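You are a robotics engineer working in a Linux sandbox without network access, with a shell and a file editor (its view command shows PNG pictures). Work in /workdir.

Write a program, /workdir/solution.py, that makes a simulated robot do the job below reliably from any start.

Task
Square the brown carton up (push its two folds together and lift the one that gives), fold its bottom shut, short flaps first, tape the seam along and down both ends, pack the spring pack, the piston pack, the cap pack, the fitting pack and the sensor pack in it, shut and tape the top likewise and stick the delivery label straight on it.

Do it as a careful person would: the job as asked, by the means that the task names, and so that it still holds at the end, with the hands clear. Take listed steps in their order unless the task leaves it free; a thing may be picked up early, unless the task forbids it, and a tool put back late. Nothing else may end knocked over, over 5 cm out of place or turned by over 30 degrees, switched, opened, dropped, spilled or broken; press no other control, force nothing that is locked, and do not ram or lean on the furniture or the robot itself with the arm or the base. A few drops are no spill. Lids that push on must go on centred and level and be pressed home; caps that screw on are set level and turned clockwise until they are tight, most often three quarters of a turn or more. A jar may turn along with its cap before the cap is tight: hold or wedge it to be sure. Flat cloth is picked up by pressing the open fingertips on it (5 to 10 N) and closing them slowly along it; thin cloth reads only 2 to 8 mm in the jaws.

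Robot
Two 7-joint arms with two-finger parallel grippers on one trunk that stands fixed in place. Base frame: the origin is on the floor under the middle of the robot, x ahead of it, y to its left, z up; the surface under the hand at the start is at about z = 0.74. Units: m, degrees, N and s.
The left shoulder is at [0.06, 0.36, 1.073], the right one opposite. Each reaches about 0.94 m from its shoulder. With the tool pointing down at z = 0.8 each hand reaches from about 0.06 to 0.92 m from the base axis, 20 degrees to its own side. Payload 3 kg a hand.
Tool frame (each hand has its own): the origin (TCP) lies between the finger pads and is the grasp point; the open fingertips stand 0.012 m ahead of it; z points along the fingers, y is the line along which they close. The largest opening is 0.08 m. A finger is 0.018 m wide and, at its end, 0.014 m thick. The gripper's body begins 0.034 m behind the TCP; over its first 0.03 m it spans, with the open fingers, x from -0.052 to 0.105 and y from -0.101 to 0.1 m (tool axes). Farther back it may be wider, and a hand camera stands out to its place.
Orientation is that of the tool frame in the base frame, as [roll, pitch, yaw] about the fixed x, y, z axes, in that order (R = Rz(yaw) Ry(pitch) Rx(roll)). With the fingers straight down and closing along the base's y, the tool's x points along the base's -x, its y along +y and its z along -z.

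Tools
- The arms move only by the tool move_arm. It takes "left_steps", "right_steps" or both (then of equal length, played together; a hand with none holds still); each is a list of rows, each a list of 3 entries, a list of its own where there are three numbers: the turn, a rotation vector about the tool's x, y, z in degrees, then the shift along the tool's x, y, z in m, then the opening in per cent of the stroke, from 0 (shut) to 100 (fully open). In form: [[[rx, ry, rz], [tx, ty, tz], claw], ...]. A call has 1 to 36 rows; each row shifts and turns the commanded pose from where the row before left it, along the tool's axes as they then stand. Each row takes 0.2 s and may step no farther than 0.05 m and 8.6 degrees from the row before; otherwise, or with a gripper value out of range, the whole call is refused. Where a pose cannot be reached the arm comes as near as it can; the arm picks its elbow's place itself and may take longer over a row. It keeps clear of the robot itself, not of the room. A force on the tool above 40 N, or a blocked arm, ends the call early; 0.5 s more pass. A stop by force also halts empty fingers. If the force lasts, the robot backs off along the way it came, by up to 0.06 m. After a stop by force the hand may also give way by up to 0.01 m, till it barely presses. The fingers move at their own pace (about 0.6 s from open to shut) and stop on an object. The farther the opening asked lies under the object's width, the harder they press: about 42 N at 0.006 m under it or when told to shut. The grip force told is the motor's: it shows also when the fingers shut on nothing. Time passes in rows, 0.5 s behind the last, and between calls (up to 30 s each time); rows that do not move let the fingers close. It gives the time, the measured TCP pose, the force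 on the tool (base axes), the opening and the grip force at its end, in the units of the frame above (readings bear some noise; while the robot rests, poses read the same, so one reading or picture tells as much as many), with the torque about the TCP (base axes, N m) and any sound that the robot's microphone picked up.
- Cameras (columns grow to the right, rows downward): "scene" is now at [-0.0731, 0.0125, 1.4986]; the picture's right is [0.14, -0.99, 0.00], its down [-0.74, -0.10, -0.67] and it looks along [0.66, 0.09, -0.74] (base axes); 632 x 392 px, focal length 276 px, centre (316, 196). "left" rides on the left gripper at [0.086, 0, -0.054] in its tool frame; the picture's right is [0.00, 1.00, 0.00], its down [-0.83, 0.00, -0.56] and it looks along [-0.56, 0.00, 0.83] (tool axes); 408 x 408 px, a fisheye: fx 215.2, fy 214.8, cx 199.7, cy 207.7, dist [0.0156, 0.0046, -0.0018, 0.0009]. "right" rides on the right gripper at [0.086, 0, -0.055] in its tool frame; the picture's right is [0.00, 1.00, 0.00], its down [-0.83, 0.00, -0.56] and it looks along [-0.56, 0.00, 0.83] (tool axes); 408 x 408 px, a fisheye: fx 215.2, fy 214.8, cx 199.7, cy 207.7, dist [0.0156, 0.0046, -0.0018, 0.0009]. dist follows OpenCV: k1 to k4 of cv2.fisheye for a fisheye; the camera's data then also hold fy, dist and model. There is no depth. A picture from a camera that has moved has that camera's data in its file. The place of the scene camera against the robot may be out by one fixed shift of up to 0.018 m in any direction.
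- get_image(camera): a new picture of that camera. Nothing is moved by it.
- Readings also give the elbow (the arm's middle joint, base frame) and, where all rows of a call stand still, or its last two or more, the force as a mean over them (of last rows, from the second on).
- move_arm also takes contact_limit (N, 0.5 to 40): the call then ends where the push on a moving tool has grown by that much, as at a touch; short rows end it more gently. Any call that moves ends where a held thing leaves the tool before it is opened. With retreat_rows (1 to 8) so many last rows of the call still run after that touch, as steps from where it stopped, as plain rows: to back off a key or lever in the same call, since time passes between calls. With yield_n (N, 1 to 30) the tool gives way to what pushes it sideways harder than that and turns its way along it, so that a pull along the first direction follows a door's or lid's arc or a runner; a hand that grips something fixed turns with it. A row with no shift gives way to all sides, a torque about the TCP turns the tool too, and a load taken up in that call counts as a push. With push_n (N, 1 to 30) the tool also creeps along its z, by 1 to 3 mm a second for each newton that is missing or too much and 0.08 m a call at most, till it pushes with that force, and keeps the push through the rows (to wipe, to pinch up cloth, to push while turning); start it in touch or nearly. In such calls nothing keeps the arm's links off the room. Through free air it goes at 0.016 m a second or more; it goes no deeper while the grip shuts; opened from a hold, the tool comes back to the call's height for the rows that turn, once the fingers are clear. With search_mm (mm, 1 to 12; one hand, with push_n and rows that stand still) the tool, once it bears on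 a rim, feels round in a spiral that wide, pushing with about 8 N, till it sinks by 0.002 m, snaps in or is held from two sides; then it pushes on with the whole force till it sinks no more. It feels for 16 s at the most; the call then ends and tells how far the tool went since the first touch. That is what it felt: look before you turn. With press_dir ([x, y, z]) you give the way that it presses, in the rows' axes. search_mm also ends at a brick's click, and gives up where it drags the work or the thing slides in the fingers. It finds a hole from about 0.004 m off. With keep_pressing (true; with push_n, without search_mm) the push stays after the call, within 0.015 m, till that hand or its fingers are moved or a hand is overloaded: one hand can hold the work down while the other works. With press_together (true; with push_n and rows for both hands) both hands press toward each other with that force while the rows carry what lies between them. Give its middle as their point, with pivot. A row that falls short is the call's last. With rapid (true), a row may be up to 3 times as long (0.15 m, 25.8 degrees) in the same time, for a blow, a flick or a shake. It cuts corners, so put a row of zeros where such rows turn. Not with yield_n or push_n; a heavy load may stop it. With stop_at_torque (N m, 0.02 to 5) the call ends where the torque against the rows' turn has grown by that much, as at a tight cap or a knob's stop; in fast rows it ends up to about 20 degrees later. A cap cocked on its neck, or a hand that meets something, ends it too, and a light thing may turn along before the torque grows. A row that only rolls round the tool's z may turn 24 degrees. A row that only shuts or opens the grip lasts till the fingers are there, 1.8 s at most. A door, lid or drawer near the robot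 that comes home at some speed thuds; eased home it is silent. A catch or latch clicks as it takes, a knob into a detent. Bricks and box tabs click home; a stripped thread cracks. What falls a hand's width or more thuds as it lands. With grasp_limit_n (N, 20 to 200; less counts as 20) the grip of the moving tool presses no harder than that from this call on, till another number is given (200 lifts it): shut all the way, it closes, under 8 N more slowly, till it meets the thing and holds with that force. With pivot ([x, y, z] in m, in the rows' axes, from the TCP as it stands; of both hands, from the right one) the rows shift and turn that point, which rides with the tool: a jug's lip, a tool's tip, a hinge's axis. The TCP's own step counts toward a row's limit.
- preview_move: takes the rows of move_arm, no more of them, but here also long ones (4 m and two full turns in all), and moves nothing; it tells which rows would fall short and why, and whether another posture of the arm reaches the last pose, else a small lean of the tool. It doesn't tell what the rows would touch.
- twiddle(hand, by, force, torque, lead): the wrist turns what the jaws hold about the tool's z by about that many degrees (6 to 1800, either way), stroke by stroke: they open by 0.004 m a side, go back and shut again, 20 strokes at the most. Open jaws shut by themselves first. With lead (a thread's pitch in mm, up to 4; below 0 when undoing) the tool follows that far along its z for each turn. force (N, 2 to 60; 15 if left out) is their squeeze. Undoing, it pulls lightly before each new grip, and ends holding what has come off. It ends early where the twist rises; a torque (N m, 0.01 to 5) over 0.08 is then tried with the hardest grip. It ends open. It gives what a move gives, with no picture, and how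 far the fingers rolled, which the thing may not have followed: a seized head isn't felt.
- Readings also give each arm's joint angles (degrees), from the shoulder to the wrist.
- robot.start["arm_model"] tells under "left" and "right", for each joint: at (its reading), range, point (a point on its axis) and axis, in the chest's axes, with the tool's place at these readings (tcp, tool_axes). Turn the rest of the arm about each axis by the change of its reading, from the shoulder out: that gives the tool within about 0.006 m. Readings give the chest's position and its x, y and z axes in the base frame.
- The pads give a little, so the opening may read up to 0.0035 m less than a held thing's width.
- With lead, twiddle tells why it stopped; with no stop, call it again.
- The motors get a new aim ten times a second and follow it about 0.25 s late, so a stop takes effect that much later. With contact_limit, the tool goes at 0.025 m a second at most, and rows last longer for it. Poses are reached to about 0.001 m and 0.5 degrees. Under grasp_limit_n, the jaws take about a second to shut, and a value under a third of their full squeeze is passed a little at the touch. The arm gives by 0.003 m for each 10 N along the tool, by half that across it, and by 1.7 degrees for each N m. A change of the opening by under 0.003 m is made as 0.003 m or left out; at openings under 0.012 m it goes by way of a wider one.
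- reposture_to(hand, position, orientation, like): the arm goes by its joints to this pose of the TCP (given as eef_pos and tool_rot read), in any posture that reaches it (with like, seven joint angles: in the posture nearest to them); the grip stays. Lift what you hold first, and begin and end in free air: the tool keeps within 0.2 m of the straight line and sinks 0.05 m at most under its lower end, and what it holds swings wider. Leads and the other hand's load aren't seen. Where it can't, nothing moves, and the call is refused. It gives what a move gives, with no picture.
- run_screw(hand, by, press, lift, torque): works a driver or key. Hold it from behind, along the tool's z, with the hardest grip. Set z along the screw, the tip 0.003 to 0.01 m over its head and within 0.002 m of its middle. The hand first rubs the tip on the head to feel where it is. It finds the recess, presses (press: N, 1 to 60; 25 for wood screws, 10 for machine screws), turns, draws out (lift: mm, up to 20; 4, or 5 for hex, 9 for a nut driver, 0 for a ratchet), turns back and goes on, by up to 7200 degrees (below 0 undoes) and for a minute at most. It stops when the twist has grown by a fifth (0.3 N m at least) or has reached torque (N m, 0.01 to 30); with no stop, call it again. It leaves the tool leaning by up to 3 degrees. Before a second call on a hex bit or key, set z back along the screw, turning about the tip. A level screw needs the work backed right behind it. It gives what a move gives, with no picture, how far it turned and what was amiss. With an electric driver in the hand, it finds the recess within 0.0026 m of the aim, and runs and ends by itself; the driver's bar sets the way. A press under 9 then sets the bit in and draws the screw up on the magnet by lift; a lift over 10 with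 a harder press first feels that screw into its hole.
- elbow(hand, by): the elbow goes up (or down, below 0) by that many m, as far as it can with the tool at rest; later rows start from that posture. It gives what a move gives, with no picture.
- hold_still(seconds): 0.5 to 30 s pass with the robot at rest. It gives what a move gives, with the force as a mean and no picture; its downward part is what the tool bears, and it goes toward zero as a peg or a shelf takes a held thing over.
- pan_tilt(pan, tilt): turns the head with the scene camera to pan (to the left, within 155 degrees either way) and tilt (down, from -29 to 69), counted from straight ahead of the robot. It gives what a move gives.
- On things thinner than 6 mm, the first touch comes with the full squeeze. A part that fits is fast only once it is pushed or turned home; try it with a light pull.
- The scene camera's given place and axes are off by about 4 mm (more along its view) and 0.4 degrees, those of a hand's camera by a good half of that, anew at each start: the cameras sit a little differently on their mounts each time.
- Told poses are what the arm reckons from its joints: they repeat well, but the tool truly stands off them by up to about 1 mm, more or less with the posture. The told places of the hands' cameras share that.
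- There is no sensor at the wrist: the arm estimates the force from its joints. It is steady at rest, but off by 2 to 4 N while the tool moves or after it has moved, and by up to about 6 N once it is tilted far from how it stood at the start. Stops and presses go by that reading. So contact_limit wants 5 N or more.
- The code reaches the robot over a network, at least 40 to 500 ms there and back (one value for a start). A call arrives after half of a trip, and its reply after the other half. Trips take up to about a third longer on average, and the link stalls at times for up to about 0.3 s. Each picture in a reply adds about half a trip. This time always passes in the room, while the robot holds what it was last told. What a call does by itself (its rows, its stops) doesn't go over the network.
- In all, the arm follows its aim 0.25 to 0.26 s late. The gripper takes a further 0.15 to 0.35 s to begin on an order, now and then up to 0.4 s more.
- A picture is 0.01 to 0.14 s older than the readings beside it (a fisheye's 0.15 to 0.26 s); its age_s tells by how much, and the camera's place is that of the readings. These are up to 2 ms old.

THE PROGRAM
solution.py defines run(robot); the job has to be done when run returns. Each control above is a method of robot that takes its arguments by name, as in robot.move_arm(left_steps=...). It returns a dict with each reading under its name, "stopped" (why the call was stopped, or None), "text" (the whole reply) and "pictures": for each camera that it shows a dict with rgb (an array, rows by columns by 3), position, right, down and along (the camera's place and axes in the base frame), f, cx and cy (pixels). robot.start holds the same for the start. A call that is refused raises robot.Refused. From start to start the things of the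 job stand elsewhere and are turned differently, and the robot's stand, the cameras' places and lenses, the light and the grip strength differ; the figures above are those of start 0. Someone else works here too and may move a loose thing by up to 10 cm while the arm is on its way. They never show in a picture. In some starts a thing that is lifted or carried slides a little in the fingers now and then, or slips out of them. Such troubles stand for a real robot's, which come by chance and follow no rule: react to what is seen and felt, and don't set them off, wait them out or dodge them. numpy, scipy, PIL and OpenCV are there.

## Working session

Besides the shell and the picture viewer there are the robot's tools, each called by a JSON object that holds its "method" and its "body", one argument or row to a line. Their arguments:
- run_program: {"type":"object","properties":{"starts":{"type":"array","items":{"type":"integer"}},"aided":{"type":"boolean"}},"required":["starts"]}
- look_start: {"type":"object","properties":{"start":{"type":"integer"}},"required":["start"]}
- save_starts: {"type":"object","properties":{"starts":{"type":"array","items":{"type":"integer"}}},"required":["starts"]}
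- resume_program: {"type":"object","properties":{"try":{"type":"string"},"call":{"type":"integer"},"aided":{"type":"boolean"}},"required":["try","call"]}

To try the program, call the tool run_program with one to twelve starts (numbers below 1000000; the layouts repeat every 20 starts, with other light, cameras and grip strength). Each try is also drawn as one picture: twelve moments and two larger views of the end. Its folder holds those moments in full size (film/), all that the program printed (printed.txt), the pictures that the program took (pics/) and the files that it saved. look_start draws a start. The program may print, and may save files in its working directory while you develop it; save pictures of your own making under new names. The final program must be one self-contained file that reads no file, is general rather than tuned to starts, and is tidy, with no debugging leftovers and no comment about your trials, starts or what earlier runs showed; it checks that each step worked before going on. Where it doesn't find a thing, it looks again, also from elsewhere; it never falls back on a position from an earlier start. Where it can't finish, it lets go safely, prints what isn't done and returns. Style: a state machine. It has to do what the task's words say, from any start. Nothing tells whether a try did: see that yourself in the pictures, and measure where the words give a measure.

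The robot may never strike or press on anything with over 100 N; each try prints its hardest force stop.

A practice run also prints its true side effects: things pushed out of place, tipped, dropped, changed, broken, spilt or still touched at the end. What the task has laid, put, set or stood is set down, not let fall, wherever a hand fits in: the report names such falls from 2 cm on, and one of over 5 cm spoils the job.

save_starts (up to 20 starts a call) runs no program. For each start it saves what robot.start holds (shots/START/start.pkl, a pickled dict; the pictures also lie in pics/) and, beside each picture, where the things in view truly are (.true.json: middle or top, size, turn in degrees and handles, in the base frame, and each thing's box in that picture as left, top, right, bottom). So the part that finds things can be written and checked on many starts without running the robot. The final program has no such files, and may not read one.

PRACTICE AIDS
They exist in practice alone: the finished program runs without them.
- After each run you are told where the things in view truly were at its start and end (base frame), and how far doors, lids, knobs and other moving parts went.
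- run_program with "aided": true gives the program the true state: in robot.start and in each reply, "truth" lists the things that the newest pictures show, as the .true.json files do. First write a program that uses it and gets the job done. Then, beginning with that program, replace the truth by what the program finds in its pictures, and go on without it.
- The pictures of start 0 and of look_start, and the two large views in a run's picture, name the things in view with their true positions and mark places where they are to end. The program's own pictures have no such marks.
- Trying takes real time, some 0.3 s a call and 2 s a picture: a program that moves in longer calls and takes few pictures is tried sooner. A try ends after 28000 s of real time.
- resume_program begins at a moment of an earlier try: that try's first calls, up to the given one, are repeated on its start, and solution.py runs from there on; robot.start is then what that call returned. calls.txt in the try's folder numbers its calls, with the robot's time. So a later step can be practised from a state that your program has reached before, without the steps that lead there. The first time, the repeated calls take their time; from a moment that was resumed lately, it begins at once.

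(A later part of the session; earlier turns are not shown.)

```bash
cd /workdir; head -c 29000 src/50_job.py
```

```text
# ----------------------------------------------------------------- the job

STEPS = ("squaring the carton up", "folding its bottom shut", "taping its bottom", "packing",
         "folding its top shut", "taping its top", "sticking the label on")
SURVEY = (((0.57, 0.12, 1.1), (0.57, -0.28, 1.1)), ((0.72, 0.2, 1.05), (0.72, -0.45, 1.05)),
          ((0.7, -0.05, 1.07), (0.5, -0.5, 1.05)), ((0.5, 0.28, 1.05), (0.62, -0.2, 1.1)))
HOVER = 0.13                            # from this high a hand takes a last look at its target
TRIES = {"clear": 20, "align": 14, "pack": 20}          # how often a state may be entered; others four times
FALLBACK = {"crack": "align", "square": "align", "stand": "align"}  # where to go on after trouble


class Job:
    """The state machine: each state does one step and returns the state to follow."""

    def __init__(self, robot):
        self.arms, self.scene = Arms(robot), Scene()
        self.wall, self.skew = None, FLAT_SKEW  # the carton while it lies
        self.box = None                     # and once it stands
        self.packed = {}                    # where the packs lie in it, by name
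        self.carrying = ()                  # the hands that bear a load
        self.has_gun = False
        self.done = 0                       # how many of the STEPS are done
        self.entries = collections.Counter()

    def run(self, state):
        """Goes through the states; one that meets trouble lets go and begins anew."""
        while state:
            self.entries[state.__name__] += 1
            if self.entries[state.__name__] > TRIES.get(state.__name__, 4):
                break
            try:
                state = state()
            except (Trouble, self.arms.robot.Refused) as trouble:
                print(f"Trouble in state {state.__name__}: {trouble}")
                self.let_go()
                state = getattr(self, FALLBACK.get(state.__name__, state.__name__))
        self.let_go()
        print("Not done: " + ", ".join(STEPS[self.done:]) if STEPS[self.done:] else "The job is done.")

    def finished(self, steps):
        if steps > self.done:
            self.done = steps
            self.entries.clear()

    # -- getting about

    def go(self, hand, goal, load=0.0):
        self.arms.lead(hand, *self.scene.route(hand, self.arms.aims[hand], goal, load))

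    def go_both(self, goal):
        """Takes both hands to the poses that a function gives for each side."""
        self.arms.move({hand: self.scene.route(hand, self.arms.aims[hand], goal(SIDE[hand])) for hand in HANDS})

    def go_alone(self, hand, goal):
        """Takes one hand to a pose and the other one out of its way."""
        self.go_both(lambda side: goal if side == SIDE[hand] else aside_pose(side))

    def let_go(self):
        """Sets down whatever the hands bear, opens them and lifts them clear."""
        arms = self.arms
        for step in (self.return_gun, self.lower_load, self.release,
                     *(functools.partial(self.go, hand, aside_pose(SIDE[hand])) for hand in ("left", "right", "left"))):
            try:
                step()
            except (Trouble, arms.robot.Refused) as trouble:
                print(f"Trouble in letting go: {trouble}")

    def lower_load(self):
        hands, self.carrying = self.carrying, ()
        if hands and not self.arms.lost_hold and all(self.arms.opening(hand) > 0.0015 for hand in hands):
            drop = min(self.arms.aims[hand].at[2] for hand in hands) - TABLE - 0.02
            self.arms.move({hand: [self.arms.aims[hand].shifted(-drop * Z)] for hand in hands}, contact_limit=7)

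    def release(self):
        arms = self.arms
        for hand in HANDS:
            if arms.aims[hand].opening < arms.opening(hand) - 0.002:
                arms.jaws([hand], min(OPEN, arms.opening(hand) + 0.012))
        arms.move({hand: [arms.aims[hand].backed(0.03 * (arms.aims[hand].at[2] < 1.03))] for hand in HANDS}, step=0.015)

    # -- looking

    def look_round(self, places):
        self.arms.move({hand: [Pose(vec(*at), DOWN, OPEN)] for hand, at in zip(HANDS, places)})
        return self.arms.look(*HANDS)

    def see_carton(self, faces, guess, shapes, spread):
        """Looks at the carton from both sides and fits a model to it; if need be, from elsewhere too."""
        views = []
        for viewpoint in (guess, guess._replace(yaw=guess.yaw - 25), guess._replace(yaw=guess.yaw + 25)):
            self.go_both(lambda side: park_pose(viewpoint, side))
            for hand in HANDS:
                self.arms.ease(hand)
            views += self.arms.look(*HANDS)
            spot, values, quality = find_carton(views, faces, guess, shapes, spread)
            if quality > 0.65:
                self.scene.carton = spot, faces(spot, *values)
                return spot, values
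        raise Trouble("the carton was not found")

    def expect_lying(self, wall, skew):
        self.wall, self.skew = wall, skew
        self.scene.carton = wall, lying_faces(wall, skew)

    def see_lying(self):
        shapes = [[skew] for skew in (self.skew, 6, 30, 52, 75)]
        self.wall, (skew,) = self.see_carton(lying_faces, self.wall, shapes, [15])
        self.skew = max(skew, FLAT_SKEW)

    def expect_box(self, **changes):
        self.box = self.box._replace(**changes)
        self.scene.carton = self.box.spot, self.box.faces()

    def see_box(self, **changes):
        self.expect_box(**changes)
        upright = self.box.upright
        shapes = [self.box[2:], (80, 0, 0, 0), (90, -45, -45, 20), (90, 40, 40, 86), (90, 90, 90, 90)]
        spot, angles = self.see_carton(lambda s, *a: Standing(s, upright, *a).faces(), self.box.spot, shapes,
                                       (8, 14, 14, 14))
        self.box = Standing(spot, upright, *angles)

    def see_pack(self, hand, pack):
        """Looks at a pack from where the hand is; it has to be about where it was thought to be."""
        if not self.scene.find_packs(self.arms.look(hand), [pack.name]):
            self.scene.packs[pack.name] = pack.at(None)
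            raise Trouble(f"the {pack.name} is not where it was")
        return self.scene.packs[pack.name]

    def find_lost_packs(self):
        scene, views = self.scene, []
        for places in SURVEY + (None,):
            lost = [name for name, pack in scene.packs.items() if not pack.spot]
            if not lost:
                return
            if not places:
                raise Trouble(f"the {lost[0]} was not found")
            views += self.look_round(places)
            scene.find_packs(views, lost)

    # -- handling packs

    def pick(self, pack, grasp):
        """Takes a pack with the left hand; None if it turns out to lie elsewhere."""
        self.go_alone("left", pack_grasp(pack, *grasp).shifted(HOVER * Z))
        seen = self.see_pack("left", pack)
        if seen.spot.distance(pack.spot) > 0.008 or abs(seen.spot.yaw - pack.spot.yaw) > 8 or seen.height != pack.height:
            return None
        pose = pack_grasp(seen, *grasp)
        self.scene.upset.add(pack.name)
        self.arms.lead("left", pose.shifted(0.03 * Z))
        if self.arms.lead("left", pose, contact_limit=10):
            raise Trouble(f"the fingers met something on their way to the {pack.name}")
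        self.arms.grip(["left"], gripped_size(pack, grasp[0]) - 0.001, 0.005, 30)
        self.scene.packs[pack.name] = pack.at(None)
        self.carrying = ("left",)
        self.arms.lead("left", self.arms.aims["left"].shifted(0.02 * Z), step=0.01)
        return seen

    def restage(self, pack, grasp, moved):
        if not self.pick(pack, grasp):
            return
        pose = pack_grasp(moved, *grasp)
        self.go("left", pose.opened(None).shifted(0.025 * Z), pack.height)
        self.arms.lead("left", pose.opened(None).shifted(-0.001 * Z), contact_limit=7)
        self.arms.jaws(["left"], pose.opening)
        self.carrying = ()
        self.scene.packs[pack.name] = moved
        self.scene.upset.discard(pack.name)
        self.arms.lead("left", pose.shifted(HOVER * Z))
        self.see_pack("left", moved)

    def drag(self, pack, hand, pose, shift):
        self.go_alone(hand, pose.shifted(HOVER * Z))
        error = self.see_pack(hand, pack).spot.point() - pack.spot.point()
        if np.linalg.norm(error) > 0.008:
            return
        pose = self.press(hand, pose.shifted(error))
        self.arms.lead(hand, pose.shifted(shift), step=0.01)
        self.scene.packs[pack.name] = pack.shifted(error + shift)
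        self.arms.lead(hand, pose.shifted(shift + HOVER * Z))
        self.see_pack(hand, self.scene.packs[pack.name])

    def press(self, hand, pose):
        """Lowers the hand on what it should touch at the pose and presses on it lightly."""
        self.arms.lead(hand, pose.shifted(0.015 * Z))
        if not self.arms.lead(hand, pose.shifted(-0.007 * Z), contact_limit=6):
            raise Trouble("the fingers found nothing to press on")
        pose = pose.at_height(self.arms.aims[hand].at[2] - 0.003)
        self.arms.lead(hand, pose)
        return pose

    def make_room(self, packs, zones):
        """Moves one of the packs out of the way; False if none can be moved."""
        scene = self.scene
        for pack in packs:
            grasp = scene.grasp(pack, scene.obstacles(pack.name), False)
            moved = grasp and scene.staged(pack, grasp, zones)
            if moved:
                self.restage(pack, grasp, moved)
                return True
        for pack in packs:
            plan = scene.drag(pack)
            if plan:
                self.drag(pack, *plan)
                return True
        return False

    # -- states: making room

    def survey(self):
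        views = []
        for places in SURVEY:
            views += self.look_round(places)
            if len(views) > 2 and self.scene.survey(views):
                self.wall = wall_spot(self.scene.carton[0])
                return self.clear
        raise Trouble("not all things were found")

    def clear(self):
        """Moves the packs that lie where the carton is to be worked on, one each time."""
        self.find_lost_packs()
        scene, zones = self.scene, self.scene.work_zones()
        if self.make_room([pack for pack in scene.packs.values() if scene.in_the_way(pack, zones)], zones):
            return self.clear
        return self.align

    def align(self):
        """Looks how far the lying carton is open; if it is flat, slides it to where it has room."""
        self.see_lying()
        if self.skew > 60:
            return self.stand
        goal, flat = self.scene.opening, flat_spot(self.wall)
        leeway = self.entries["align"]
        if self.skew > 25 or flat.distance(goal) < 0.005 * leeway and abs(flat.yaw - goal.yaw) < 1.5 * leeway:
            return self.square if self.skew > 7 else self.crack
        self.go_alone("right", flat_press(flat, 0.03))
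        rise = self.press("right", flat_press(flat, 0)).at[2] - flat_press(flat, 0).at[2]
        self.arms.lead("right", *(flat_press(spot, rise) for spot in spots_between(flat, goal, 8)), step=0.01)
        self.expect_lying(wall_spot(goal), self.skew)
        return self.align

    # -- states: erecting the carton

    def crack(self):
        """Pushes the two folds together and lifts the one that gives."""
        wall, arms = self.wall, self.arms

        def hands(skew, depth, standoff=0.0):
            return lambda side: fold_stop(wall, 2, standoff) if side > 0 else fold_push(wall, skew, depth)
        self.go_both(lambda side: hands(2, -0.007, 0.006)(side).shifted(0.025 * Z))
        arms.lead_both(lambda side: [hands(2, -0.007, 0.006)(side)], step=0.01)
        for way in (((2, 0.015), (2, 0.026)), ((2.5, 0.026), (3, 0.026), (4, 0.026), (6, 0.026)),
                    ((10, 0.022), (20, 0.014), (30, 0.008), (45, 0.005), (30, 0), (15, 0), (10, -0.01))):
            arms.lead_both(lambda side: [hands(*stage)(side) for stage in way], step=0.006)
        arms.lead("left", fold_stop(wall, 2, 0.006))
        self.expect_lying(wall, 12)
        return self.align

    def square(self):
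        """Raises the fold and bends the carton over past square, so that it stays open."""
        wall, skew, arms = self.wall, self.skew, self.arms

        def hands(angle, standoff, push, gap):
            return lambda side: fold_stop(wall, angle, standoff) if side > 0 else fold_nest(wall, angle, push, gap)
        self.go_both(lambda side: hands(skew, 0.008, -0.015, 0.006)(side).shifted(0.025 * Z))
        arms.lead_both(lambda side: [hands(skew, 0.008, -0.015, 0.006)(side), hands(skew, 0, 0, 0.006)(side)], step=0.01)
        self.expect_lying(wall, 90)
        arms.lead_both(lambda side: [hands(angle, 0, 0.003, np.interp(angle, [76, 90], [0.006, -0.008]))(side)
                                     for angle in sweep(skew, 90, 2.5)])
        away = fold_stop(wall, 90, 0.008)
        arms.lead("left", away, away.at_height(1.05), aside_pose(1))

        def bent(angle):
            slid = wall.shifted(-wall.left * np.interp(angle, [120, 133], [0, 0.025]))
            return fold_nest(slid, angle, 0.003, np.interp(angle, [95, 120], [-0.008, -0.002]), np.interp(angle, [110, 133], [15, 9]))
        arms.lead("right", *map(bent, sweep(90, 133, 3)))
        arms.lead("right", bent(133).shifted(0.1 * Z - 0.08 * wall.left), step=0.01)
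        self.expect_lying(wall.shifted(-0.025 * wall.left), 73)
        return self.align

    def stand(self):
        """Lifts the open sleeve by a bottom flap and stands it up, bottom uppermost."""
        wall, skew, arms, goal = self.wall, self.skew, self.arms, self.scene.work
        grip = hoist_pose(wall, skew)
        self.go_alone("left", grip.backed(0.05))
        arms.lead("left", grip, step=0.02)
        arms.grip(["left"], CARD, 0.002, 60)
        self.carrying = ("left",)
        standing = hanging_pose(goal, skew)
        way = [Pose(grip.at + (standing.at - grip.at) * angle / 90, turn(wall.left, angle) @ grip.axes)
               .at_height(TABLE + 0.24 * sin(angle) + 0.16 * cos(angle) + 0.045) for angle in range(0, 91, 15)]
        arms.lead("left", *way, standing.shifted(0.045 * Z), standing.shifted(0.02 * Z), step=0.025)
        arms.lead("left", standing, step=0.005)
        arms.jaws(["left"], 0.04)
        self.carrying = ()
        self.box = Standing(goal, False, skew)
        return self.splay

    def splay(self):
        """Holds the carton square by its long flaps and bends these out of the short ones' way."""
        self.see_box()
        box, arms, goal = self.box, self.arms, self.scene.work

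        def pinch(side, angle, spot=goal, skew=90.0):
            lift = np.interp(-angle, [30, 80], [0, 0.08]) * box.upright
            return pinch_pose(spot, box.upright, side, angle, skew, lift)
        first = {1: min(box.left, 0), -1: min(box.right, 0)}
        self.go_both(lambda side: pinch(side, first[side], box.spot, box.skew).opened(0.04).backed(0.05))
        arms.lead_both(lambda side: [pinch(side, first[side], box.spot, box.skew)], step=0.02)
        arms.grip(HANDS, CARD, 0.002, 60)
        self.carrying = HANDS
        arms.lead_both(lambda side: [pinch(side, first[side] * (1 - k / 4), spot, box.skew + (90 - box.skew) * k / 4)
                                     for k, spot in enumerate(spots_between(box.spot, goal, 4), 1)], step=0.01)
        arms.lead_both(lambda side: [pinch(side, angle) for angle in sweep(0, -90, 5)])
        if not box.upright:
            arms.wait(8)
        arms.lead_both(lambda side: [pinch(side, angle) for angle in sweep(-90, -42, 5)]
                       + [pinch_pose(goal, box.upright, side, -42)])
        arms.jaws(HANDS, 0.03)
        self.carrying = ()
        arms.lead_both(lambda side: [pinch_pose(goal, box.upright, side, -42).backed(0.06)])
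        self.see_box(spot=goal, skew=90, left=-45, right=-45)
        if abs(self.box.skew - 90) > 6 or max(self.box.left, self.box.right) > -25:
            return self.splay
        self.finished(1)
        return self.pack if self.box.upright else self.shut

    # -- states: shutting and taping

    def crease_short_flap(self, end):
        """Presses on the flap's edge, which keeps the carton from sliding, and draws it inward."""
        box, upright, first = self.box.spot, self.box.upright, self.box.short * (self.box.short > 10)
        edge = short_flap_pose(box, upright, end, first)
        self.go_alone("right", edge.shifted(0.02 * Z))
        depth = self.press("right", edge).at[2] - edge.at[2] - 0.001
        way = [short_flap_pose(box, upright, end, angle, depth + np.interp(angle, [10, 40], [0, 0.003]))
               for angle in (first, *sweep(first, 92, 5), 92, 92)]
        self.arms.lead("right", *way, way[-1].at_height(edge.at[2] + 0.02), step=0.02)

    def shut(self):
        """Folds the short flaps in and, holding them down, the long ones over them."""
        self.see_box()
        box, upright, arms = self.box.spot, self.box.upright, self.arms
        if max(self.box.left, self.box.right) > -25:
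            return self.splay
        if self.box.short < 30:
            for end in (1, -1):
                self.crease_short_flap(end)
        self.expect_box(short=45)

        def long_flap(side, angles, standoff=0.0):
            return [long_flap_pose(box, upright, side, angle, standoff) for angle in angles]
        under = {side: long_flap(side, [angle], 0.018)[0] for side, angle in ((1, self.box.left), (-1, self.box.right))}
        self.go_both(lambda side: under[1].shifted(0.05 * box.left) if side > 0 else short_flaps_hold(box, upright, 0.11))
        arms.move({"left": [under[1]], "right": [short_flaps_hold(box, upright, 0.06)]})
        arms.lead("right", short_flaps_hold(box, upright, 0.001), step=0.006)
        arms.bear_down("right", 17)
        arms.lead("left", *long_flap(1, sweep(self.box.left, 63, 6)), step=0.012)
        arms.lead("right", arms.aims["right"].shifted(0.006 * Z).backed(0.01), short_flaps_hold(box, upright, 0.001).backed(0.09),
                  step=0.02)
        arms.lead("left", *long_flap(1, sweep(63, 90, 7)), step=0.012)
        if arms.force("left")[2] < 4:
            raise Trouble("the left flap got away")
        outside = under[-1].shifted(-0.05 * box.left)
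        arms.lead("right", outside.at_height(arms.aims["right"].at[2] + 0.03), outside, under[-1])
        arms.lead("right", *long_flap(-1, sweep(self.box.right, 90, 7)), step=0.012)
        arms.wait(2)
        arms.lead_both(lambda side: long_flap(side, sweep(90, 35, 10)) + long_flap(side, [30], 0.02), step=0.02)
        self.see_box(left=40, right=40, short=86)
        if min(self.box.left, self.box.right) < 20:
            raise Trouble("a long flap did not stay folded")
        self.finished(5 if upright else 2)
        return self.tape

    def slide_box(self, goal):
        """Slides and turns the box between both hands."""
        for _ in range(3):
            now, upright = self.box.spot, self.box.upright
            if now.distance(goal) < 0.012 and abs(now.yaw - goal.yaw) < 4:
                return
            self.go_both(lambda side: hug_pose(now, upright, side, 0.012))
            self.arms.lead_both(lambda side: [hug_pose(spot, upright, side, -0.003) for spot in [now, *spots_between(now, goal, 8)]]
                                + [hug_pose(goal, upright, side, 0.012)], step=0.01)
            self.see_box(spot=goal)
        raise Trouble("the box did not slide to its place")

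    def take_gun(self):
        scene, arms = self.scene, self.arms
        views = []
        for offset in (0.0, 0.06, -0.06):
            self.go("right", gun_grasp(scene.gun).opened(0.05).shifted(vec(0, offset, HOVER + 0.04 + abs(offset))))
            views += arms.look("right")
            gun = find_gun(views, scene.gun)
            if gun:
                break
        else:
            raise Trouble("the tape gun was not found")
        scene.gun, pose = gun, gun_grasp(gun)
        arms.swing_out()
        self.go("right", pose.shifted(0.04 * Z))
        if arms.lead("right", pose, contact_limit=10) and arms.aims["right"].at[2] > pose.at[2] + 0.004:
            raise Trouble("the fingers met something on their way to the tape gun")
        arms.grip(["right"], 0.022, 0.003)
        self.has_gun = True
        arms.lead("right", pose.shifted(0.02 * Z), step=0.005)
        arms.lead("right", pose.at_height(1.0))

    def return_gun(self):
        arms, pose = self.arms, gun_grasp(self.scene.gun) if self.has_gun else None
        if self.has_gun and arms.opening("right") > 0.012:
            arms.lead("right", arms.aims["right"].at_height(max(1.05, arms.aims["right"].at[2])), pose.at_height(1.05),
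                      pose.shifted(0.025 * Z))
            arms.lead("right", pose.shifted(-0.002 * Z), contact_limit=9)
            arms.jaws(["right"], 0.05)
            arms.lead("right", pose.shifted(HOVER * Z))
        self.has_gun = False

    def tape(self):
        """Runs the tape up the far end, along the seam and down the near end, and cuts it."""
        if self.entries["tape"] > 1:
            self.see_box()
        self.slide_box(self.scene.taping)
        box, upright, arms = self.box.spot, self.box.upright, self.arms

        def roller(*stations):
            return [roller_pose(box, upright, *station) for station in stations]
        self.take_gun()
        beside = roller((0.0, 0.04, 8))[0].shifted(-0.2 * box.left)
        arms.lead("right", beside)
        self.go("left", seam_hold(box, upright, 0.075))
        arms.lead("left", *(seam_hold(box, upright, rise) for rise in (0.055, 0.04, 0.025, 0.012, -0.007)), step=0.007)
        arms.lead("right", *roller((0.1, 0.04, 8), (0.147, 0.03, 8), (0.145, -0.055, 6)), step=0.03)
        arms.lead("right", *roller((0.125, -0.055, 5), (0.125, -0.055, 5)), step=0.004)
        arms.lead("right", *roller((0.125, -0.005, 5), (0.122, 0.004, 8), (0.117, 0.008, 8), (0.1, 0.007, 8), (0.05, 0.007, 8)),
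                  step=0.006)
        arms.lead("left", seam_hold(box, upright, 0.012).shifted(0.02 * Z), edge_hold(box, upright, 0.03).shifted(0.04 * box.left),
                  edge_hold(box, upright, 0.01))
        arms.lead("left", edge_hold(box, upright, -0.01), step=0.005)
        arms.lead("right", *roller((-0.1, 0.007, 20), (-0.123, 0.007, 20), (-0.144, 0.008, 40), (-0.144, -0.012, 82)), step=0.008)
        arms.lead("right", *roller((-0.132, -0.012, 82), (-0.132, -0.012, 82), (-0.132, -0.05, 82)), step=0.004)
        arms.lead("right", *roller((-0.145, -0.05, 82), (-0.143, -0.055, 30)), step=0.01)
        arms.lead("right", *roller((-0.136, -0.055, 30), (-0.136, -0.055, 30)), step=0.003)
        clear = roller((-0.16, -0.055, 30))[0]
        arms.lead("right", clear, clear.shifted(-0.14 * box.left), step=0.02)
        arms.lead("left", edge_hold(box, upright, 0.04))
        self.return_gun()
        self.see_box(left=90, right=90, short=90)
        if not self.is_taped():
            return self.tape
        self.finished(6 if upright else 3)
        return self.label if upright else self.turn_over

    def is_taped(self):
        box, upright, views = self.box.spot, self.box.upright, []
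        self.go("left", aside_pose(1))
        for pose in end_views(box, upright):
            self.go("right", pose)
            views += self.arms.look("right")
        self.go("right", park_pose(box, -1))
        return min(tape_cover(views, box, upright)) > 0.6

    def turn_over(self):
        """Tips the box onto its far end and on onto its taped bottom, held between both hands."""
        if self.entries["turn_over"] > 1:
            self.see_box()
        self.slide_box(self.scene.work)
        box, goal = self.box.spot, self.scene.work
        self.roll_box(box, goal, -180, (-0.045, 0.165), (0.05, 0.1685), 0.247)
        self.roll_box(goal, goal, -90, (-0.022, 0.1685), (0.045, 0.092), 0.205)
        self.arms.lead_both(lambda side: [squeeze_pose(goal.point(0.045, 0, 0.1), goal, side, 0, 0.03)])
        self.box = Standing(goal, True)
        return self.splay

    def roll_box(self, now, goal, roll, grip, landing, height):
        """A quarter turn; the grip and its landing are given as (along, height)."""
        arms = self.arms

        def hold(side, spot, place, angle, gap=-0.009):
            return squeeze_pose(spot.point(place[0], 0, place[1]), spot, side, angle, gap)
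        if roll == -180:
            self.go_both(lambda side: hold(side, now, grip, roll, 0.03))
        arms.lead_both(lambda side: [hold(side, now, grip, roll, 0.012)], step=0.02)
        arms.lead_both(lambda side: [hold(side, now, grip, roll)] * 3, step=0.007)
        if (arms.force("left") - arms.force("right")) @ now.left < 16:
            raise Trouble("the hands do not feel the box between them")
        self.carrying = HANDS
        angles = sweep(0, 90, 6)
        places = [(grip[0] + (landing[0] - grip[0]) * angle / 90, height) for angle in angles]
        arms.lead_both(lambda side: [hold(side, now, (grip[0], height), roll)]
                       + [hold(side, goal, place, roll + angle) for place, angle in zip(places, angles)]
                       + [hold(side, goal, (landing[0], landing[1] + 0.012), roll + 90)], step=0.02)
        arms.lead_both(lambda side: [hold(side, goal, landing, roll + 90), hold(side, goal, landing, roll + 90, 0.012)], step=0.004)
        self.carrying = ()

    # -- states: packing and labelling

    def packing_way(self, pack):
        """Where the held pack goes, as (along, left, floor) in turn.

        The hand only fits in near the middle, so the first three packs push each other
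        toward the near end, and the last two go on top of the second and the third.
        """
        below = list(self.packed.values())
        if len(below) < 3:
            return ([(-0.031, -0.012, 0.02), (-0.042, -0.012, 0.007)],
                    [(0.012, -0.012, 0.007), (-0.029, -0.012, 0.007)],
                    [(0.015, -0.012, 0.012), (-0.001, -0.012, 0.012), (0.015, -0.012, 0.012), (0.015, -0.012, 0.0035)])[len(below)]
        along, left, top = below[len(below) - 2]
        return [(np.clip(along + 0.01 * (along < -0.02), -0.04, 0.015), np.clip(left, -0.035, 0), top)]

    def pack(self):
        """Puts the next pack in the box."""
        scene, arms = self.scene, self.arms
        if not scene.packs:
            self.finished(4)
            return self.shut
        pack = next(iter(scene.packs.values()))
        if not pack.spot and self.is_packed(pack, 0.007):
            return self.pack
        self.find_lost_packs()
        pack = scene.packs[pack.name]
        grasp = scene.grasp(pack, scene.obstacles(pack.name), True)
        if not grasp:
            zones = scene.work_zones()[-1:]
            if not self.make_room([pack], zones) and not self.make_room(list(scene.packs.values())[1:], zones):
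                raise Trouble(f"the hand cannot get at the {pack.name}")
            return self.pack
        if not self.pick(pack, grasp):
            return self.pack
        stations = self.packing_way(pack)
        way = [packing_pose(self.box.spot, pack, *station) for station in stations]
        self.go("left", way[0].at_height(TABLE + HINGE[True] + pack.height), pack.height)
        arms.lead("left", way[0].shifted(0.045 * Z), step=0.015)
        if arms.lead("left", *way, contact_limit=12) and arms.aims["left"].at[2] > TABLE + HINGE[True] - 0.012:
            raise Trouble(f"the {pack.name} does not go into the box")
        arms.jaws(["left"], pack.width + 0.009)
        self.carrying = ()
        arms.lead("left", arms.aims["left"].shifted(0.025 * Z), way[0].at_height(TABLE + 0.2), step=0.02)
        if not self.is_packed(pack, stations[-1][2]):
            raise Trouble(f"the {pack.name} is not seen in the box")
        return self.pack

    def is_packed(self, pack, floor):
        """Looks into the box and notes where the packs lie in it."""
        box = self.box.spot
        self.go_alone("left", inspecting_pose(box))
        view = self.arms.look("left")[0]
        for other in PACKS:
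            top = self.packed[other.name][2] if other.name in self.packed else floor + pack.height
            place = find_packed(view, other, box, top) if other.name in (pack.name, *self.packed) else None
            if place is not None:
                self.packed[other.name] = place
        if pack.name in self.packed:
            del self.scene.packs[pack.name]
        return pack.name in self.packed

    def take_label(self):
        """Slips a finger under the label's free end, shuts the jaws on it and peels it off."""
        scene, arms = self.scene, self.arms
        views = []
        for azimuth in (180, 140, 220):
            self.go_alone("left", watching(scene.label.point(0, 0, FEEDER[2]), scene.label.yaw + azimuth, 10, 0.15))
            views += arms.look("left")
            label = find_label(views, scene.are
```

```bash
cd /workdir; tail -c +29001 src/50_job.py; echo ------; cat dev/overlay.py; cat build; cat dev/vl.py
```

```text
a, scene.label)
            if label:
                break
        else:
            raise Trouble("the label was not found")
        scene.label = label

        def jaw(forward, up, opening):
            return label_jaw(label, FEEDER[2], forward, up, 50, opening)
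        self.go("left", jaw(-0.06, -0.01, 0.04))
        arms.lead("left", jaw(-0.0265, -0.012, 0.04), jaw(-0.0265, 0.003, 0.04), jaw(-0.01, 0.012, 0.04), step=0.005)
        arms.lead("left", *(jaw(-0.01, 0.012, opening) for opening in (0.032, 0.024, 0.016, 0.008, 0, 0, 0, 0)), grasp_limit_n=20)
        arms.lead("left", jaw(-0.02, 0.025, 0), jaw(-0.045, 0.05, 0), jaw(-0.075, 0.08, 0), jaw(-0.115, 0.12, 0), step=0.008)

    def label(self):
        """Lays the label on one half of the top and rubs it down."""
        if self.entries["label"] > 1:
            self.see_box()
        self.slide_box(self.scene.work)
        arms, height = self.arms, HINGE[True] + CARD
        goal = self.box.spot.shifted(-0.036 * self.box.spot.left)
        self.take_label()
        arms.ease("left")

        def jaw(forward, up, opening=0.0):
            return label_jaw(goal, height, forward, up, 55, opening)
        self.go("left", jaw(0.024, 0.095), 0.09)
        arms.lead("left", jaw(0.024, 0.076), jaw(-0.003, 0.033), jaw(-0.009, 0.0127), step=0.006)
        arms.swing_out()
        self.go("right", label_press(goal, height + 0.012, 0.046).backed(0.04))
        arms.lead("right", *(label_press(goal, height + rise, 0.046) for rise in (0.012, -0.003)), step=0.008)
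        arms.lead("left", *(jaw(-0.009, 0.0127, opening) for opening in (0.01, 0.02, 0.03, 0.03, 0.03)))
        arms.lead("left", jaw(-0.03, 0.0127, 0.03), jaw(-0.06, 0.03, 0.03), step=0.006)
        self.go("left", aside_pose(1))
        for along in (0.04, 0.0, -0.04):
            arms.lead("right", *(label_press(goal, height + rise, along) for rise in (0.012, -0.004, -0.004, 0.012)), step=0.008)
        self.go("right", park_pose(goal, -1))
        stuck = find_label_on(arms.look("right"), goal, height)
        if not stuck or abs(stuck.yaw - goal.yaw) > 8:
            raise Trouble("the label does not lie straight on the box")
        self.finished(7)
        return None


def run(robot):
    job = Job(robot)
    job.run(job.survey)
------


# ======================================================= development overlay
import base64, builtins, pickle, sys, time, traceback
np.set_printoptions(linewidth=250, suppress=True, precision=4)
_log = open('log.txt', 'w', buffering=1)
_st = dict(n=0, t0=time.time(), job=None, tr={})
def log(*a): builtins.print(*a, file=_log)
def print(*a):
    log('!!!!', *a); builtins.print(f"[{_st['n']}]", ' '.join(map(str, a))[:150])
def _plain(o):
    if isinstance(o, tuple) and hasattr(o, '_fields'): return ('@', type(o).__name__, [_plain(x) for x in o])
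    if isinstance(o, (tuple, list)): return type(o)(_plain(x) for x in o)
    if type(o) is dict: return {k: _plain(v) for k, v in o.items()}
    return o
def _rich(o):
    if isinstance(o, tuple) and len(o) == 3 and isinstance(o[0], str) and o[0] == '@': return globals()[o[1]](*[_rich(x) for x in o[2]])
    if isinstance(o, (tuple, list)): return type(o)(_rich(x) for x in o)
    if type(o) is dict: return {k: _rich(v) for k, v in o.items()}
    return o
def _f(v, k=1, d=0): return '(' + ','.join('%.*f' % (d, x * k) for x in v) + ')'
def _truth(r):
    out = []
    for t in r.get('truth') or []:
        n = t['name'].replace('brown carton', 'C').replace(' flap', '').replace(' pack', '').replace('bottom', 'B').replace('top', 'T').replace(' ', '_')
        if 'now' in t: v, s = vec(t['now']) / 1.5, '%.0f' % t['now']
        else: v, s = vec(*[x * 700 for x in t.get('centre', (0, 0, 0))], t.get('yaw') or 0, t.get('tilt') or 0), _f(t.get('centre', ()), 1000) + 'y%.0f' % (t.get('yaw') or 0) + ('t%.0f' % t['tilt'] if t.get('tilt') else '')
        if n not in _st['tr'] or abs(v - _st['tr'][n]).max() > 1:
            _st['tr'][n] = v; out.append(n + '=' + s)
    return ' '.join(out)
_KNOWN = None
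class Proxy:
    def __init__(s, robot): s._r = robot; s.start = robot.start; s.Refused = robot.Refused
    def __getattr__(s, name):
        def call(**kw):
            fr = [f for f in traceback.extract_stack() if f.name not in ('call', '<lambda>', '<genexpr>', 'move', 'play', 'lead', 'lead_both', 'run', '_run', 'state', 'wrapped') and 'solution' in f.filename]
            where = '>'.join(f.name for f in fr[1:]) + ':%d' % fr[0].lineno if fr else ''
            _st['n'] += 1
            try: r = getattr(s._r, name)(**kw)
            except s.Refused as e: log(_st['n'], name, where, 'REFUSED', e); raise
            line = '%d %.0fs %s %s' % (_st['n'], r.get('time_s', -1), '' if name == 'move_arm' else name + ' ' + kw.get('camera', ''), where)
            job = _st['job']
            for h in HANDS:
                if h + '_steps' in kw or kw.get('hand') == h:
                    p = Pose(vec(*r[h + '_eef_pos']), Rotation.from_euler('xyz', r[h + '_tool_rot'], degrees=True).as_matrix())
                    d = deviation(job.arms.aims[h], p); q = vec(*r[h + '_joint angles'])
                    m = np.minimum(q - vec(-164, -99, -164, 6, -164, -33, -209), vec(164, 99, 164, 174, 164, 179, 119) - q)
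                    line += ' %s%s' % (h[0].upper(), _f(p.at, 1000))
                    if np.linalg.norm(r[h + '_ft_force']) > 3.5: line += 'F' + _f(r[h + '_ft_force'])
                    if d[0] > .002 or d[1] > 1.5: line += ' miss%.0f/%.0f' % (d[0] * 1000, d[1])
                    if r[h + '_gripper_force'] > 5: line += ' o%.1f/%.0fN' % (r[h + '_opening'] * 1000, r[h + '_gripper_force'])
                    if m.min() < 6 or d[0] > .012: line += ' q' + _f(q)
            if r.get('stopped'): line += ' STOP ' + r['stopped'][:110]
            extra = {k: v for k, v in r.items() if k not in s.start and k not in ('truth', 'pictures') and not any(w in k for w in ('mean', 'allow a turn', 'taken', 'stops so far', 'stopped in'))}
            if extra: line += ' ' + str(extra)[:220]
            log(line, _truth(r))
            return r
        return call
def _draw(tag, views, faces):
    ims = []
    for view in views[-4:]:
        im = cv2.resize(np.clip(view.picture['rgb'] * 1.25 * (0.6 + 0.4 * view.free[..., None]), 0, 255).astype(np.uint8), None, fx=1.5, fy=1.5, interpolation=cv2.INTER_CUBIC)
        for f in faces:
            for o in view.project(np.concatenate([f[:, :, None], edge_points(f, 6)], 2)).reshape(len(f), -1, 2):
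                cv2.polylines(im, [np.round((o * 1.5 + .25) * 16).astype(np.int32)], True, (0, 255, 255), 1, cv2.LINE_AA, 4)
        ims.append(im[:560])
    cv2.imwrite('f%03d_%s.jpg' % (_st['n'], tag), np.hstack(ims)[..., ::-1])
def _wrap(owner, name, after):
    get, put = (owner.get, owner.__setitem__) if isinstance(owner, dict) else (lambda n: getattr(owner, n), lambda n, v: setattr(owner, n, v))
    inner = get(name)
    def wrapped(*a, **k):
        r = inner(*a, **k); after(r, *a, **k); return r
    put(name, wrapped)
def _sp(s): return 'None' if s is None else '(%.0f,%.0f)y%.1f' % (s.x * 1000, s.y * 1000, s.yaw)
G = globals()
_wrap(G, 'find_carton', lambda r, views, faces, *a: (log('   SEE carton', _sp(r[0]), _f(r[1], 1, 1), 'q%.2f' % r[2]), _draw('carton', views, [faces(r[0], *r[1])])))
_wrap(G, 'find_pack', lambda r, views, ways, *a: (log('   SEE', ways[0].name, _sp(r and r.spot), r and r.height), len(views) == 1 and _draw('pack', views, [r.block().faces()] if r else [])))
_wrap(G, 'find_gun', lambda r, views, *a: (log('   SEE gun', _sp(r)), len(views) == 1 and _draw('gun', views, [gun_faces(r)] if r else [])))
_wrap(G, 'find_label', lambda r, views, *a: (log('   SEE label', _sp(r)), len(views) == 1 and _draw('label', views, [label_block(r, FEEDER[2]).faces()] if r else [])))
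_wrap(G, 'find_label_on', lambda r, views, g, h: (log('   SEE stuck label', _sp(r), 'goal', _sp(g)), _draw('stuck', views, [label_block(r, h).faces()] if r else [])))
_wrap(G, 'find_packed', lambda r, view, pack, box, top: (log('   SEE packed', pack.name, r is not None and _f(r, 1000)), _draw('inside', [view], [])))
_wrap(G, 'tape_cover', lambda r, views, *a: (log('   SEE tape', _f(r, 1, 2)), _draw('tape', views, [])))
_wrap(Scene, 'survey', lambda r, s, views: (log('   SURVEY', r, s.leaflet and _f(s.leaflet, 1000), *[_sp(x) for x in (s.opening, s.work, s.taping)]), s.gun and s.label and _draw('survey', views, [p.block().faces() for p in s.packs.values() if p.spot] + [s.carton[1], gun_faces(s.gun), label_block(s.label, FEEDER[2]).faces()])))
def _keep(views, arms, *hands):
    for h, v in zip(hands, views):
        pic = dict(v.picture, rgb=cv2.imencode('.png', v.picture['rgb'])[1])
        pickle.dump((pic, _plain([arms.pose(h), arms.pose(HANDS[1 - HANDS.index(h)])]), arms.casts[h]), open('v%03d%s.pkl' % (_st['n'], h[0]), 'wb'))
_wrap(Arms, 'look', _keep)
class Halt(BaseException): pass
def shot(name):
    r = _st['job'].arms.robot.get_image(camera='scene')
    cv2.imwrite('f%03d_%s.jpg' % (_st['n'], name), cv2.resize(r['pictures']['scene']['rgb'], None, fx=2, fy=2, interpolation=cv2.INTER_CUBIC)[..., ::-1])
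def _state(name):
    inner = getattr(Job, name)
    def state(job):
        log('==== %s (call %d, real %.0f s)' % (name, _st['n'], time.time() - _st['t0']))
        if HALT and HALT(name, job): raise Halt
        d = dict(state=name, n=_st['n'], job={k: v for k, v in vars(job).items() if k not in ('arms', 'scene')}, scene=vars(job.scene),
                 arms={k: v for k, v in vars(job.arms).items() if k not in ('robot', 'reading')})
        pickle.dump(_plain(d), open('snap%03d.pkl' % _st['n'], 'wb'))
        try: return inner(job)
        except Trouble:
            shot('trouble'); _st['troubles'] = _st.get('troubles', 0) + 1
            if _st['troubles'] > MAX_TROUBLE: print('HALT', sys.exc_info()[1]); raise Halt
            raise
    state.__name__ = name
    setattr(Job, name, state)
for _n in STATES: _state(_n)
def run(robot):
    job = _st['job'] = Job(Proxy(robot)); first = job.survey
    if RESUME:
        d = _rich(pickle.loads(base64.b64decode(RESUME)))
        vars(job).update(d['job']); vars(job.scene).update(d['scene']); vars(job.arms).update(d['arms'])
        job.entries.clear(); first = getattr(job, d['state']); _st['n'] = d['n']
    try: job.run(first)
    except Halt: print('halted')
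    except Exception: print(traceback.format_exc()[-150:]); log(traceback.format_exc())
    print('real %.0f s' % (time.time() - _st['t0']))
#!/usr/bin/env python3
"""./build final | ./build [resume=RUN:CALL] [halt=EXPR] [trouble=N] [extra=FILE]"""
import sys,glob,base64,re
src='\n\n'.join(open(f).read().strip('\n')+'\n' for f in sorted(glob.glob('/workdir/src/*.py')))
if 'final' not in sys.argv:
    o=dict(a.split('=',1) for a in sys.argv[1:]); res=''
    if 'resume' in o:
        r,c=o['resume'].split(':'); d,=glob.glob(f'/workdir/runs/{r}*'); res=base64.b64encode(open(f'{d}/snap{int(c):03d}.pkl','rb').read()).decode()
    states=sorted(set(re.findall(r'(?:return|else) self\.(\w+)(?= if|\n)',src[src.index('class Job'):]))&set(re.findall(r'    def (\w+)\(self\):',src))|{'survey'})
    src+=f"\n\nSTATES={states}\nMAX_TROUBLE={o.get('trouble',3)}\nHALT={'lambda name,job: '+o['halt'] if 'halt' in o else None}\nRESUME='{res}'\n"+open('/workdir/dev/overlay.py').read()
    if 'extra' in o: src+=open(o['extra']).read()
    print(states)
compile(src,'solution.py','exec'); open('/workdir/solution.py','w').write(src)
import sys,glob,pickle,time
for f in ('00_base','10_vision','20_poses','30_arms','40_scene','50_job'): exec(compile(open(f'/workdir/src/{f}.py').read(),f,'exec'))
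np.set_printoptions(linewidth=250,suppress=True,precision=3)
def _rich(o):
    if isinstance(o, tuple) and len(o) == 3 and isinstance(o[0], str) and o[0] == '@': return globals()[o[1]](*[_rich(x) for x in o[2]])
    if isinstance(o, (tuple, list)): return type(o)(_rich(x) for x in o)
    if type(o) is dict: return {k: _rich(v) for k, v in o.items()}
    return o
def load(run,*calls):
    out=[]
    for c in calls:
        for f in sorted(glob.glob(f'/workdir/runs/{run}/v{c:03d}?.pkl')):
            pic,poses,cast=pickle.load(open(f,'rb')); me,other=_rich(poses)
            v=View(dict(pic,rgb=cv2.imdecode(pic['rgb'],1)),me); v.hide(hand_faces(other,HAND_PARTS)); out.append(v.balance(cast))
    return out
def snap(run,c): return _rich(pickle.load(open(f'/workdir/runs/{run}/snap{c:03d}.pkl','rb')))
def draw(path,views,faces,k=1.5):
    ims=[]
    for view in views:
        im=cv2.resize(np.clip(view.picture['rgb']*1.25*(0.6+0.4*view.free[...,None]),0,255).astype(np.uint8),None,fx=k,fy=k,interpolation=cv2.INTER_CUBIC)
        for f in faces:
            for o in view.project(np.concatenate([f[:,:,None],edge_points(f,6)],2)).reshape(len(f),-1,2):
                cv2.polylines(im,[np.round((o*k+(k-1)/2)*16).astype(np.int32)],True,(0,255,255),1,cv2.LINE_AA,4)
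        ims.append(im[:int(374*k)])
    cv2.imwrite(path,np.hstack(ims)[...,::-1])
def sp(s): return 'None' if s is None else '(%.0f,%.0f)y%.1f'%(s.x*1000,s.y*1000,s.yaw)
```

```bash
cd /workdir; ls runs/058_start13; ./lg 058_start13 180 210
```

```text
calls.txt
f094_carton.jpg
f119_carton.jpg
f125_carton.jpg
f128_gun.jpg
f158_carton.jpg
f166_tape.jpg
f173_carton.jpg
f187_carton.jpg
f200_carton.jpg
f204_carton.jpg
f208_carton.jpg
f209_trouble.jpg
film
film.png
log.txt
pics
printed.txt
snap090.pkl
snap119.pkl
snap166.pkl
snap183.pkl
solution.py
v094l.pkl
v094r.pkl
v119l.pkl
v119r.pkl
v125l.pkl
v125r.pkl
v128r.pkl
v158l.pkl
v158r.pkl
v162r.pkl
v165r.pkl
v173l.pkl
v173r.pkl
v187l.pkl
v187r.pkl
v200l.pkl
v200r.pkl
v204l.pkl
v204r.pkl
v208l.pkl
v208r.pkl
# /workdir/runs/058_start13
180 406s roll_box:1778 L(560,-84,909)F(1,19,7) miss9/0 R(560,-276,909)F(2,-18,3) miss9/1 C=(601,-262,863)y86t90 
181 412s roll_box:1778 L(626,-82,843)F(-1,17,1) miss9/0 R(627,-277,844)F(2,-16,-0) miss8/0 C=(582,-262,802)y180t91
182 414s roll_box:1778 L(625,-71,833) R(626,-289,832) C=(581,-262,792)y-180t90
183 415s :1779 L(624,-53,840) R(626,-307,841)
==== splay (call 183, real 501 s)
184 421s see_carton>go_both:1610 L(493,-76,1140) R(493,-283,1140)
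 SEE carton (578,-181)y0.1 (90.3,1.2,2.6,0.3) q0.65
188 429s go_both:1617 L(611,-99,954) R(544,-262,953)
189 431s :1618 L(612,-99,904) R(544,-263,903)
190 433s grip>jaws:1619 L(612,-99,904) o3.2/21N R(544,-263,903) o3.2/22N
191 434s :1621 L(615,-98,904) o3.2/22N R(546,-261,903) o3.2/22N C=(583,-262,792)y180t90 
192 438s :1623 L(616,-38,923)F(2,7,3) miss3/1 o4.5/22N R(545,-322,921)F(0,-5,-0) miss2/0 o5.1/22N C=(583,-261,863)y180t89 C_back_T=-85 C_front_T=-81
193 441s :1626 L(616,-57,889)F(2,5,6) miss3/0 o3.2/22N R(546,-302,888)F(-0,-4,3) o3.2/22N C=(583,-261,792)y180t90 C_back_T=-42 C_front_T=-42
194 443s jaws:1628 L(615,-57,889) miss3/0 R(546,-302,888) C_front_T=-40
195 444s :1630 L(616,-18,932) R(545,-341,931)
196 448s see_carton>go_both:1631 L(494,-77,1140) R(493,-283,1139)
197 450s reposture_to ease>reposture:1631 L(494,-77,1140)
 SEE carton (581,-181)y-0.0 (90.3,-41.6,-38.8,1.7) q0.59
201 457s see_carton>go_both:1631 L(545,-50,1140) R(458,-237,1140)
 SEE carton (581,-180)y-0.1 (90.2,-41.6,-38.7,2.3) q0.58
205 470s see_carton>go_both:1631 L(457,-123,1140) R(544,-310,1141)
 SEE carton (582,-180)y-0.1 (90.2,-41.3,-39.1,2.1) q0.59
!!!! HALT the carton was not found
!!!! halted
!!!! real 632 s
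```

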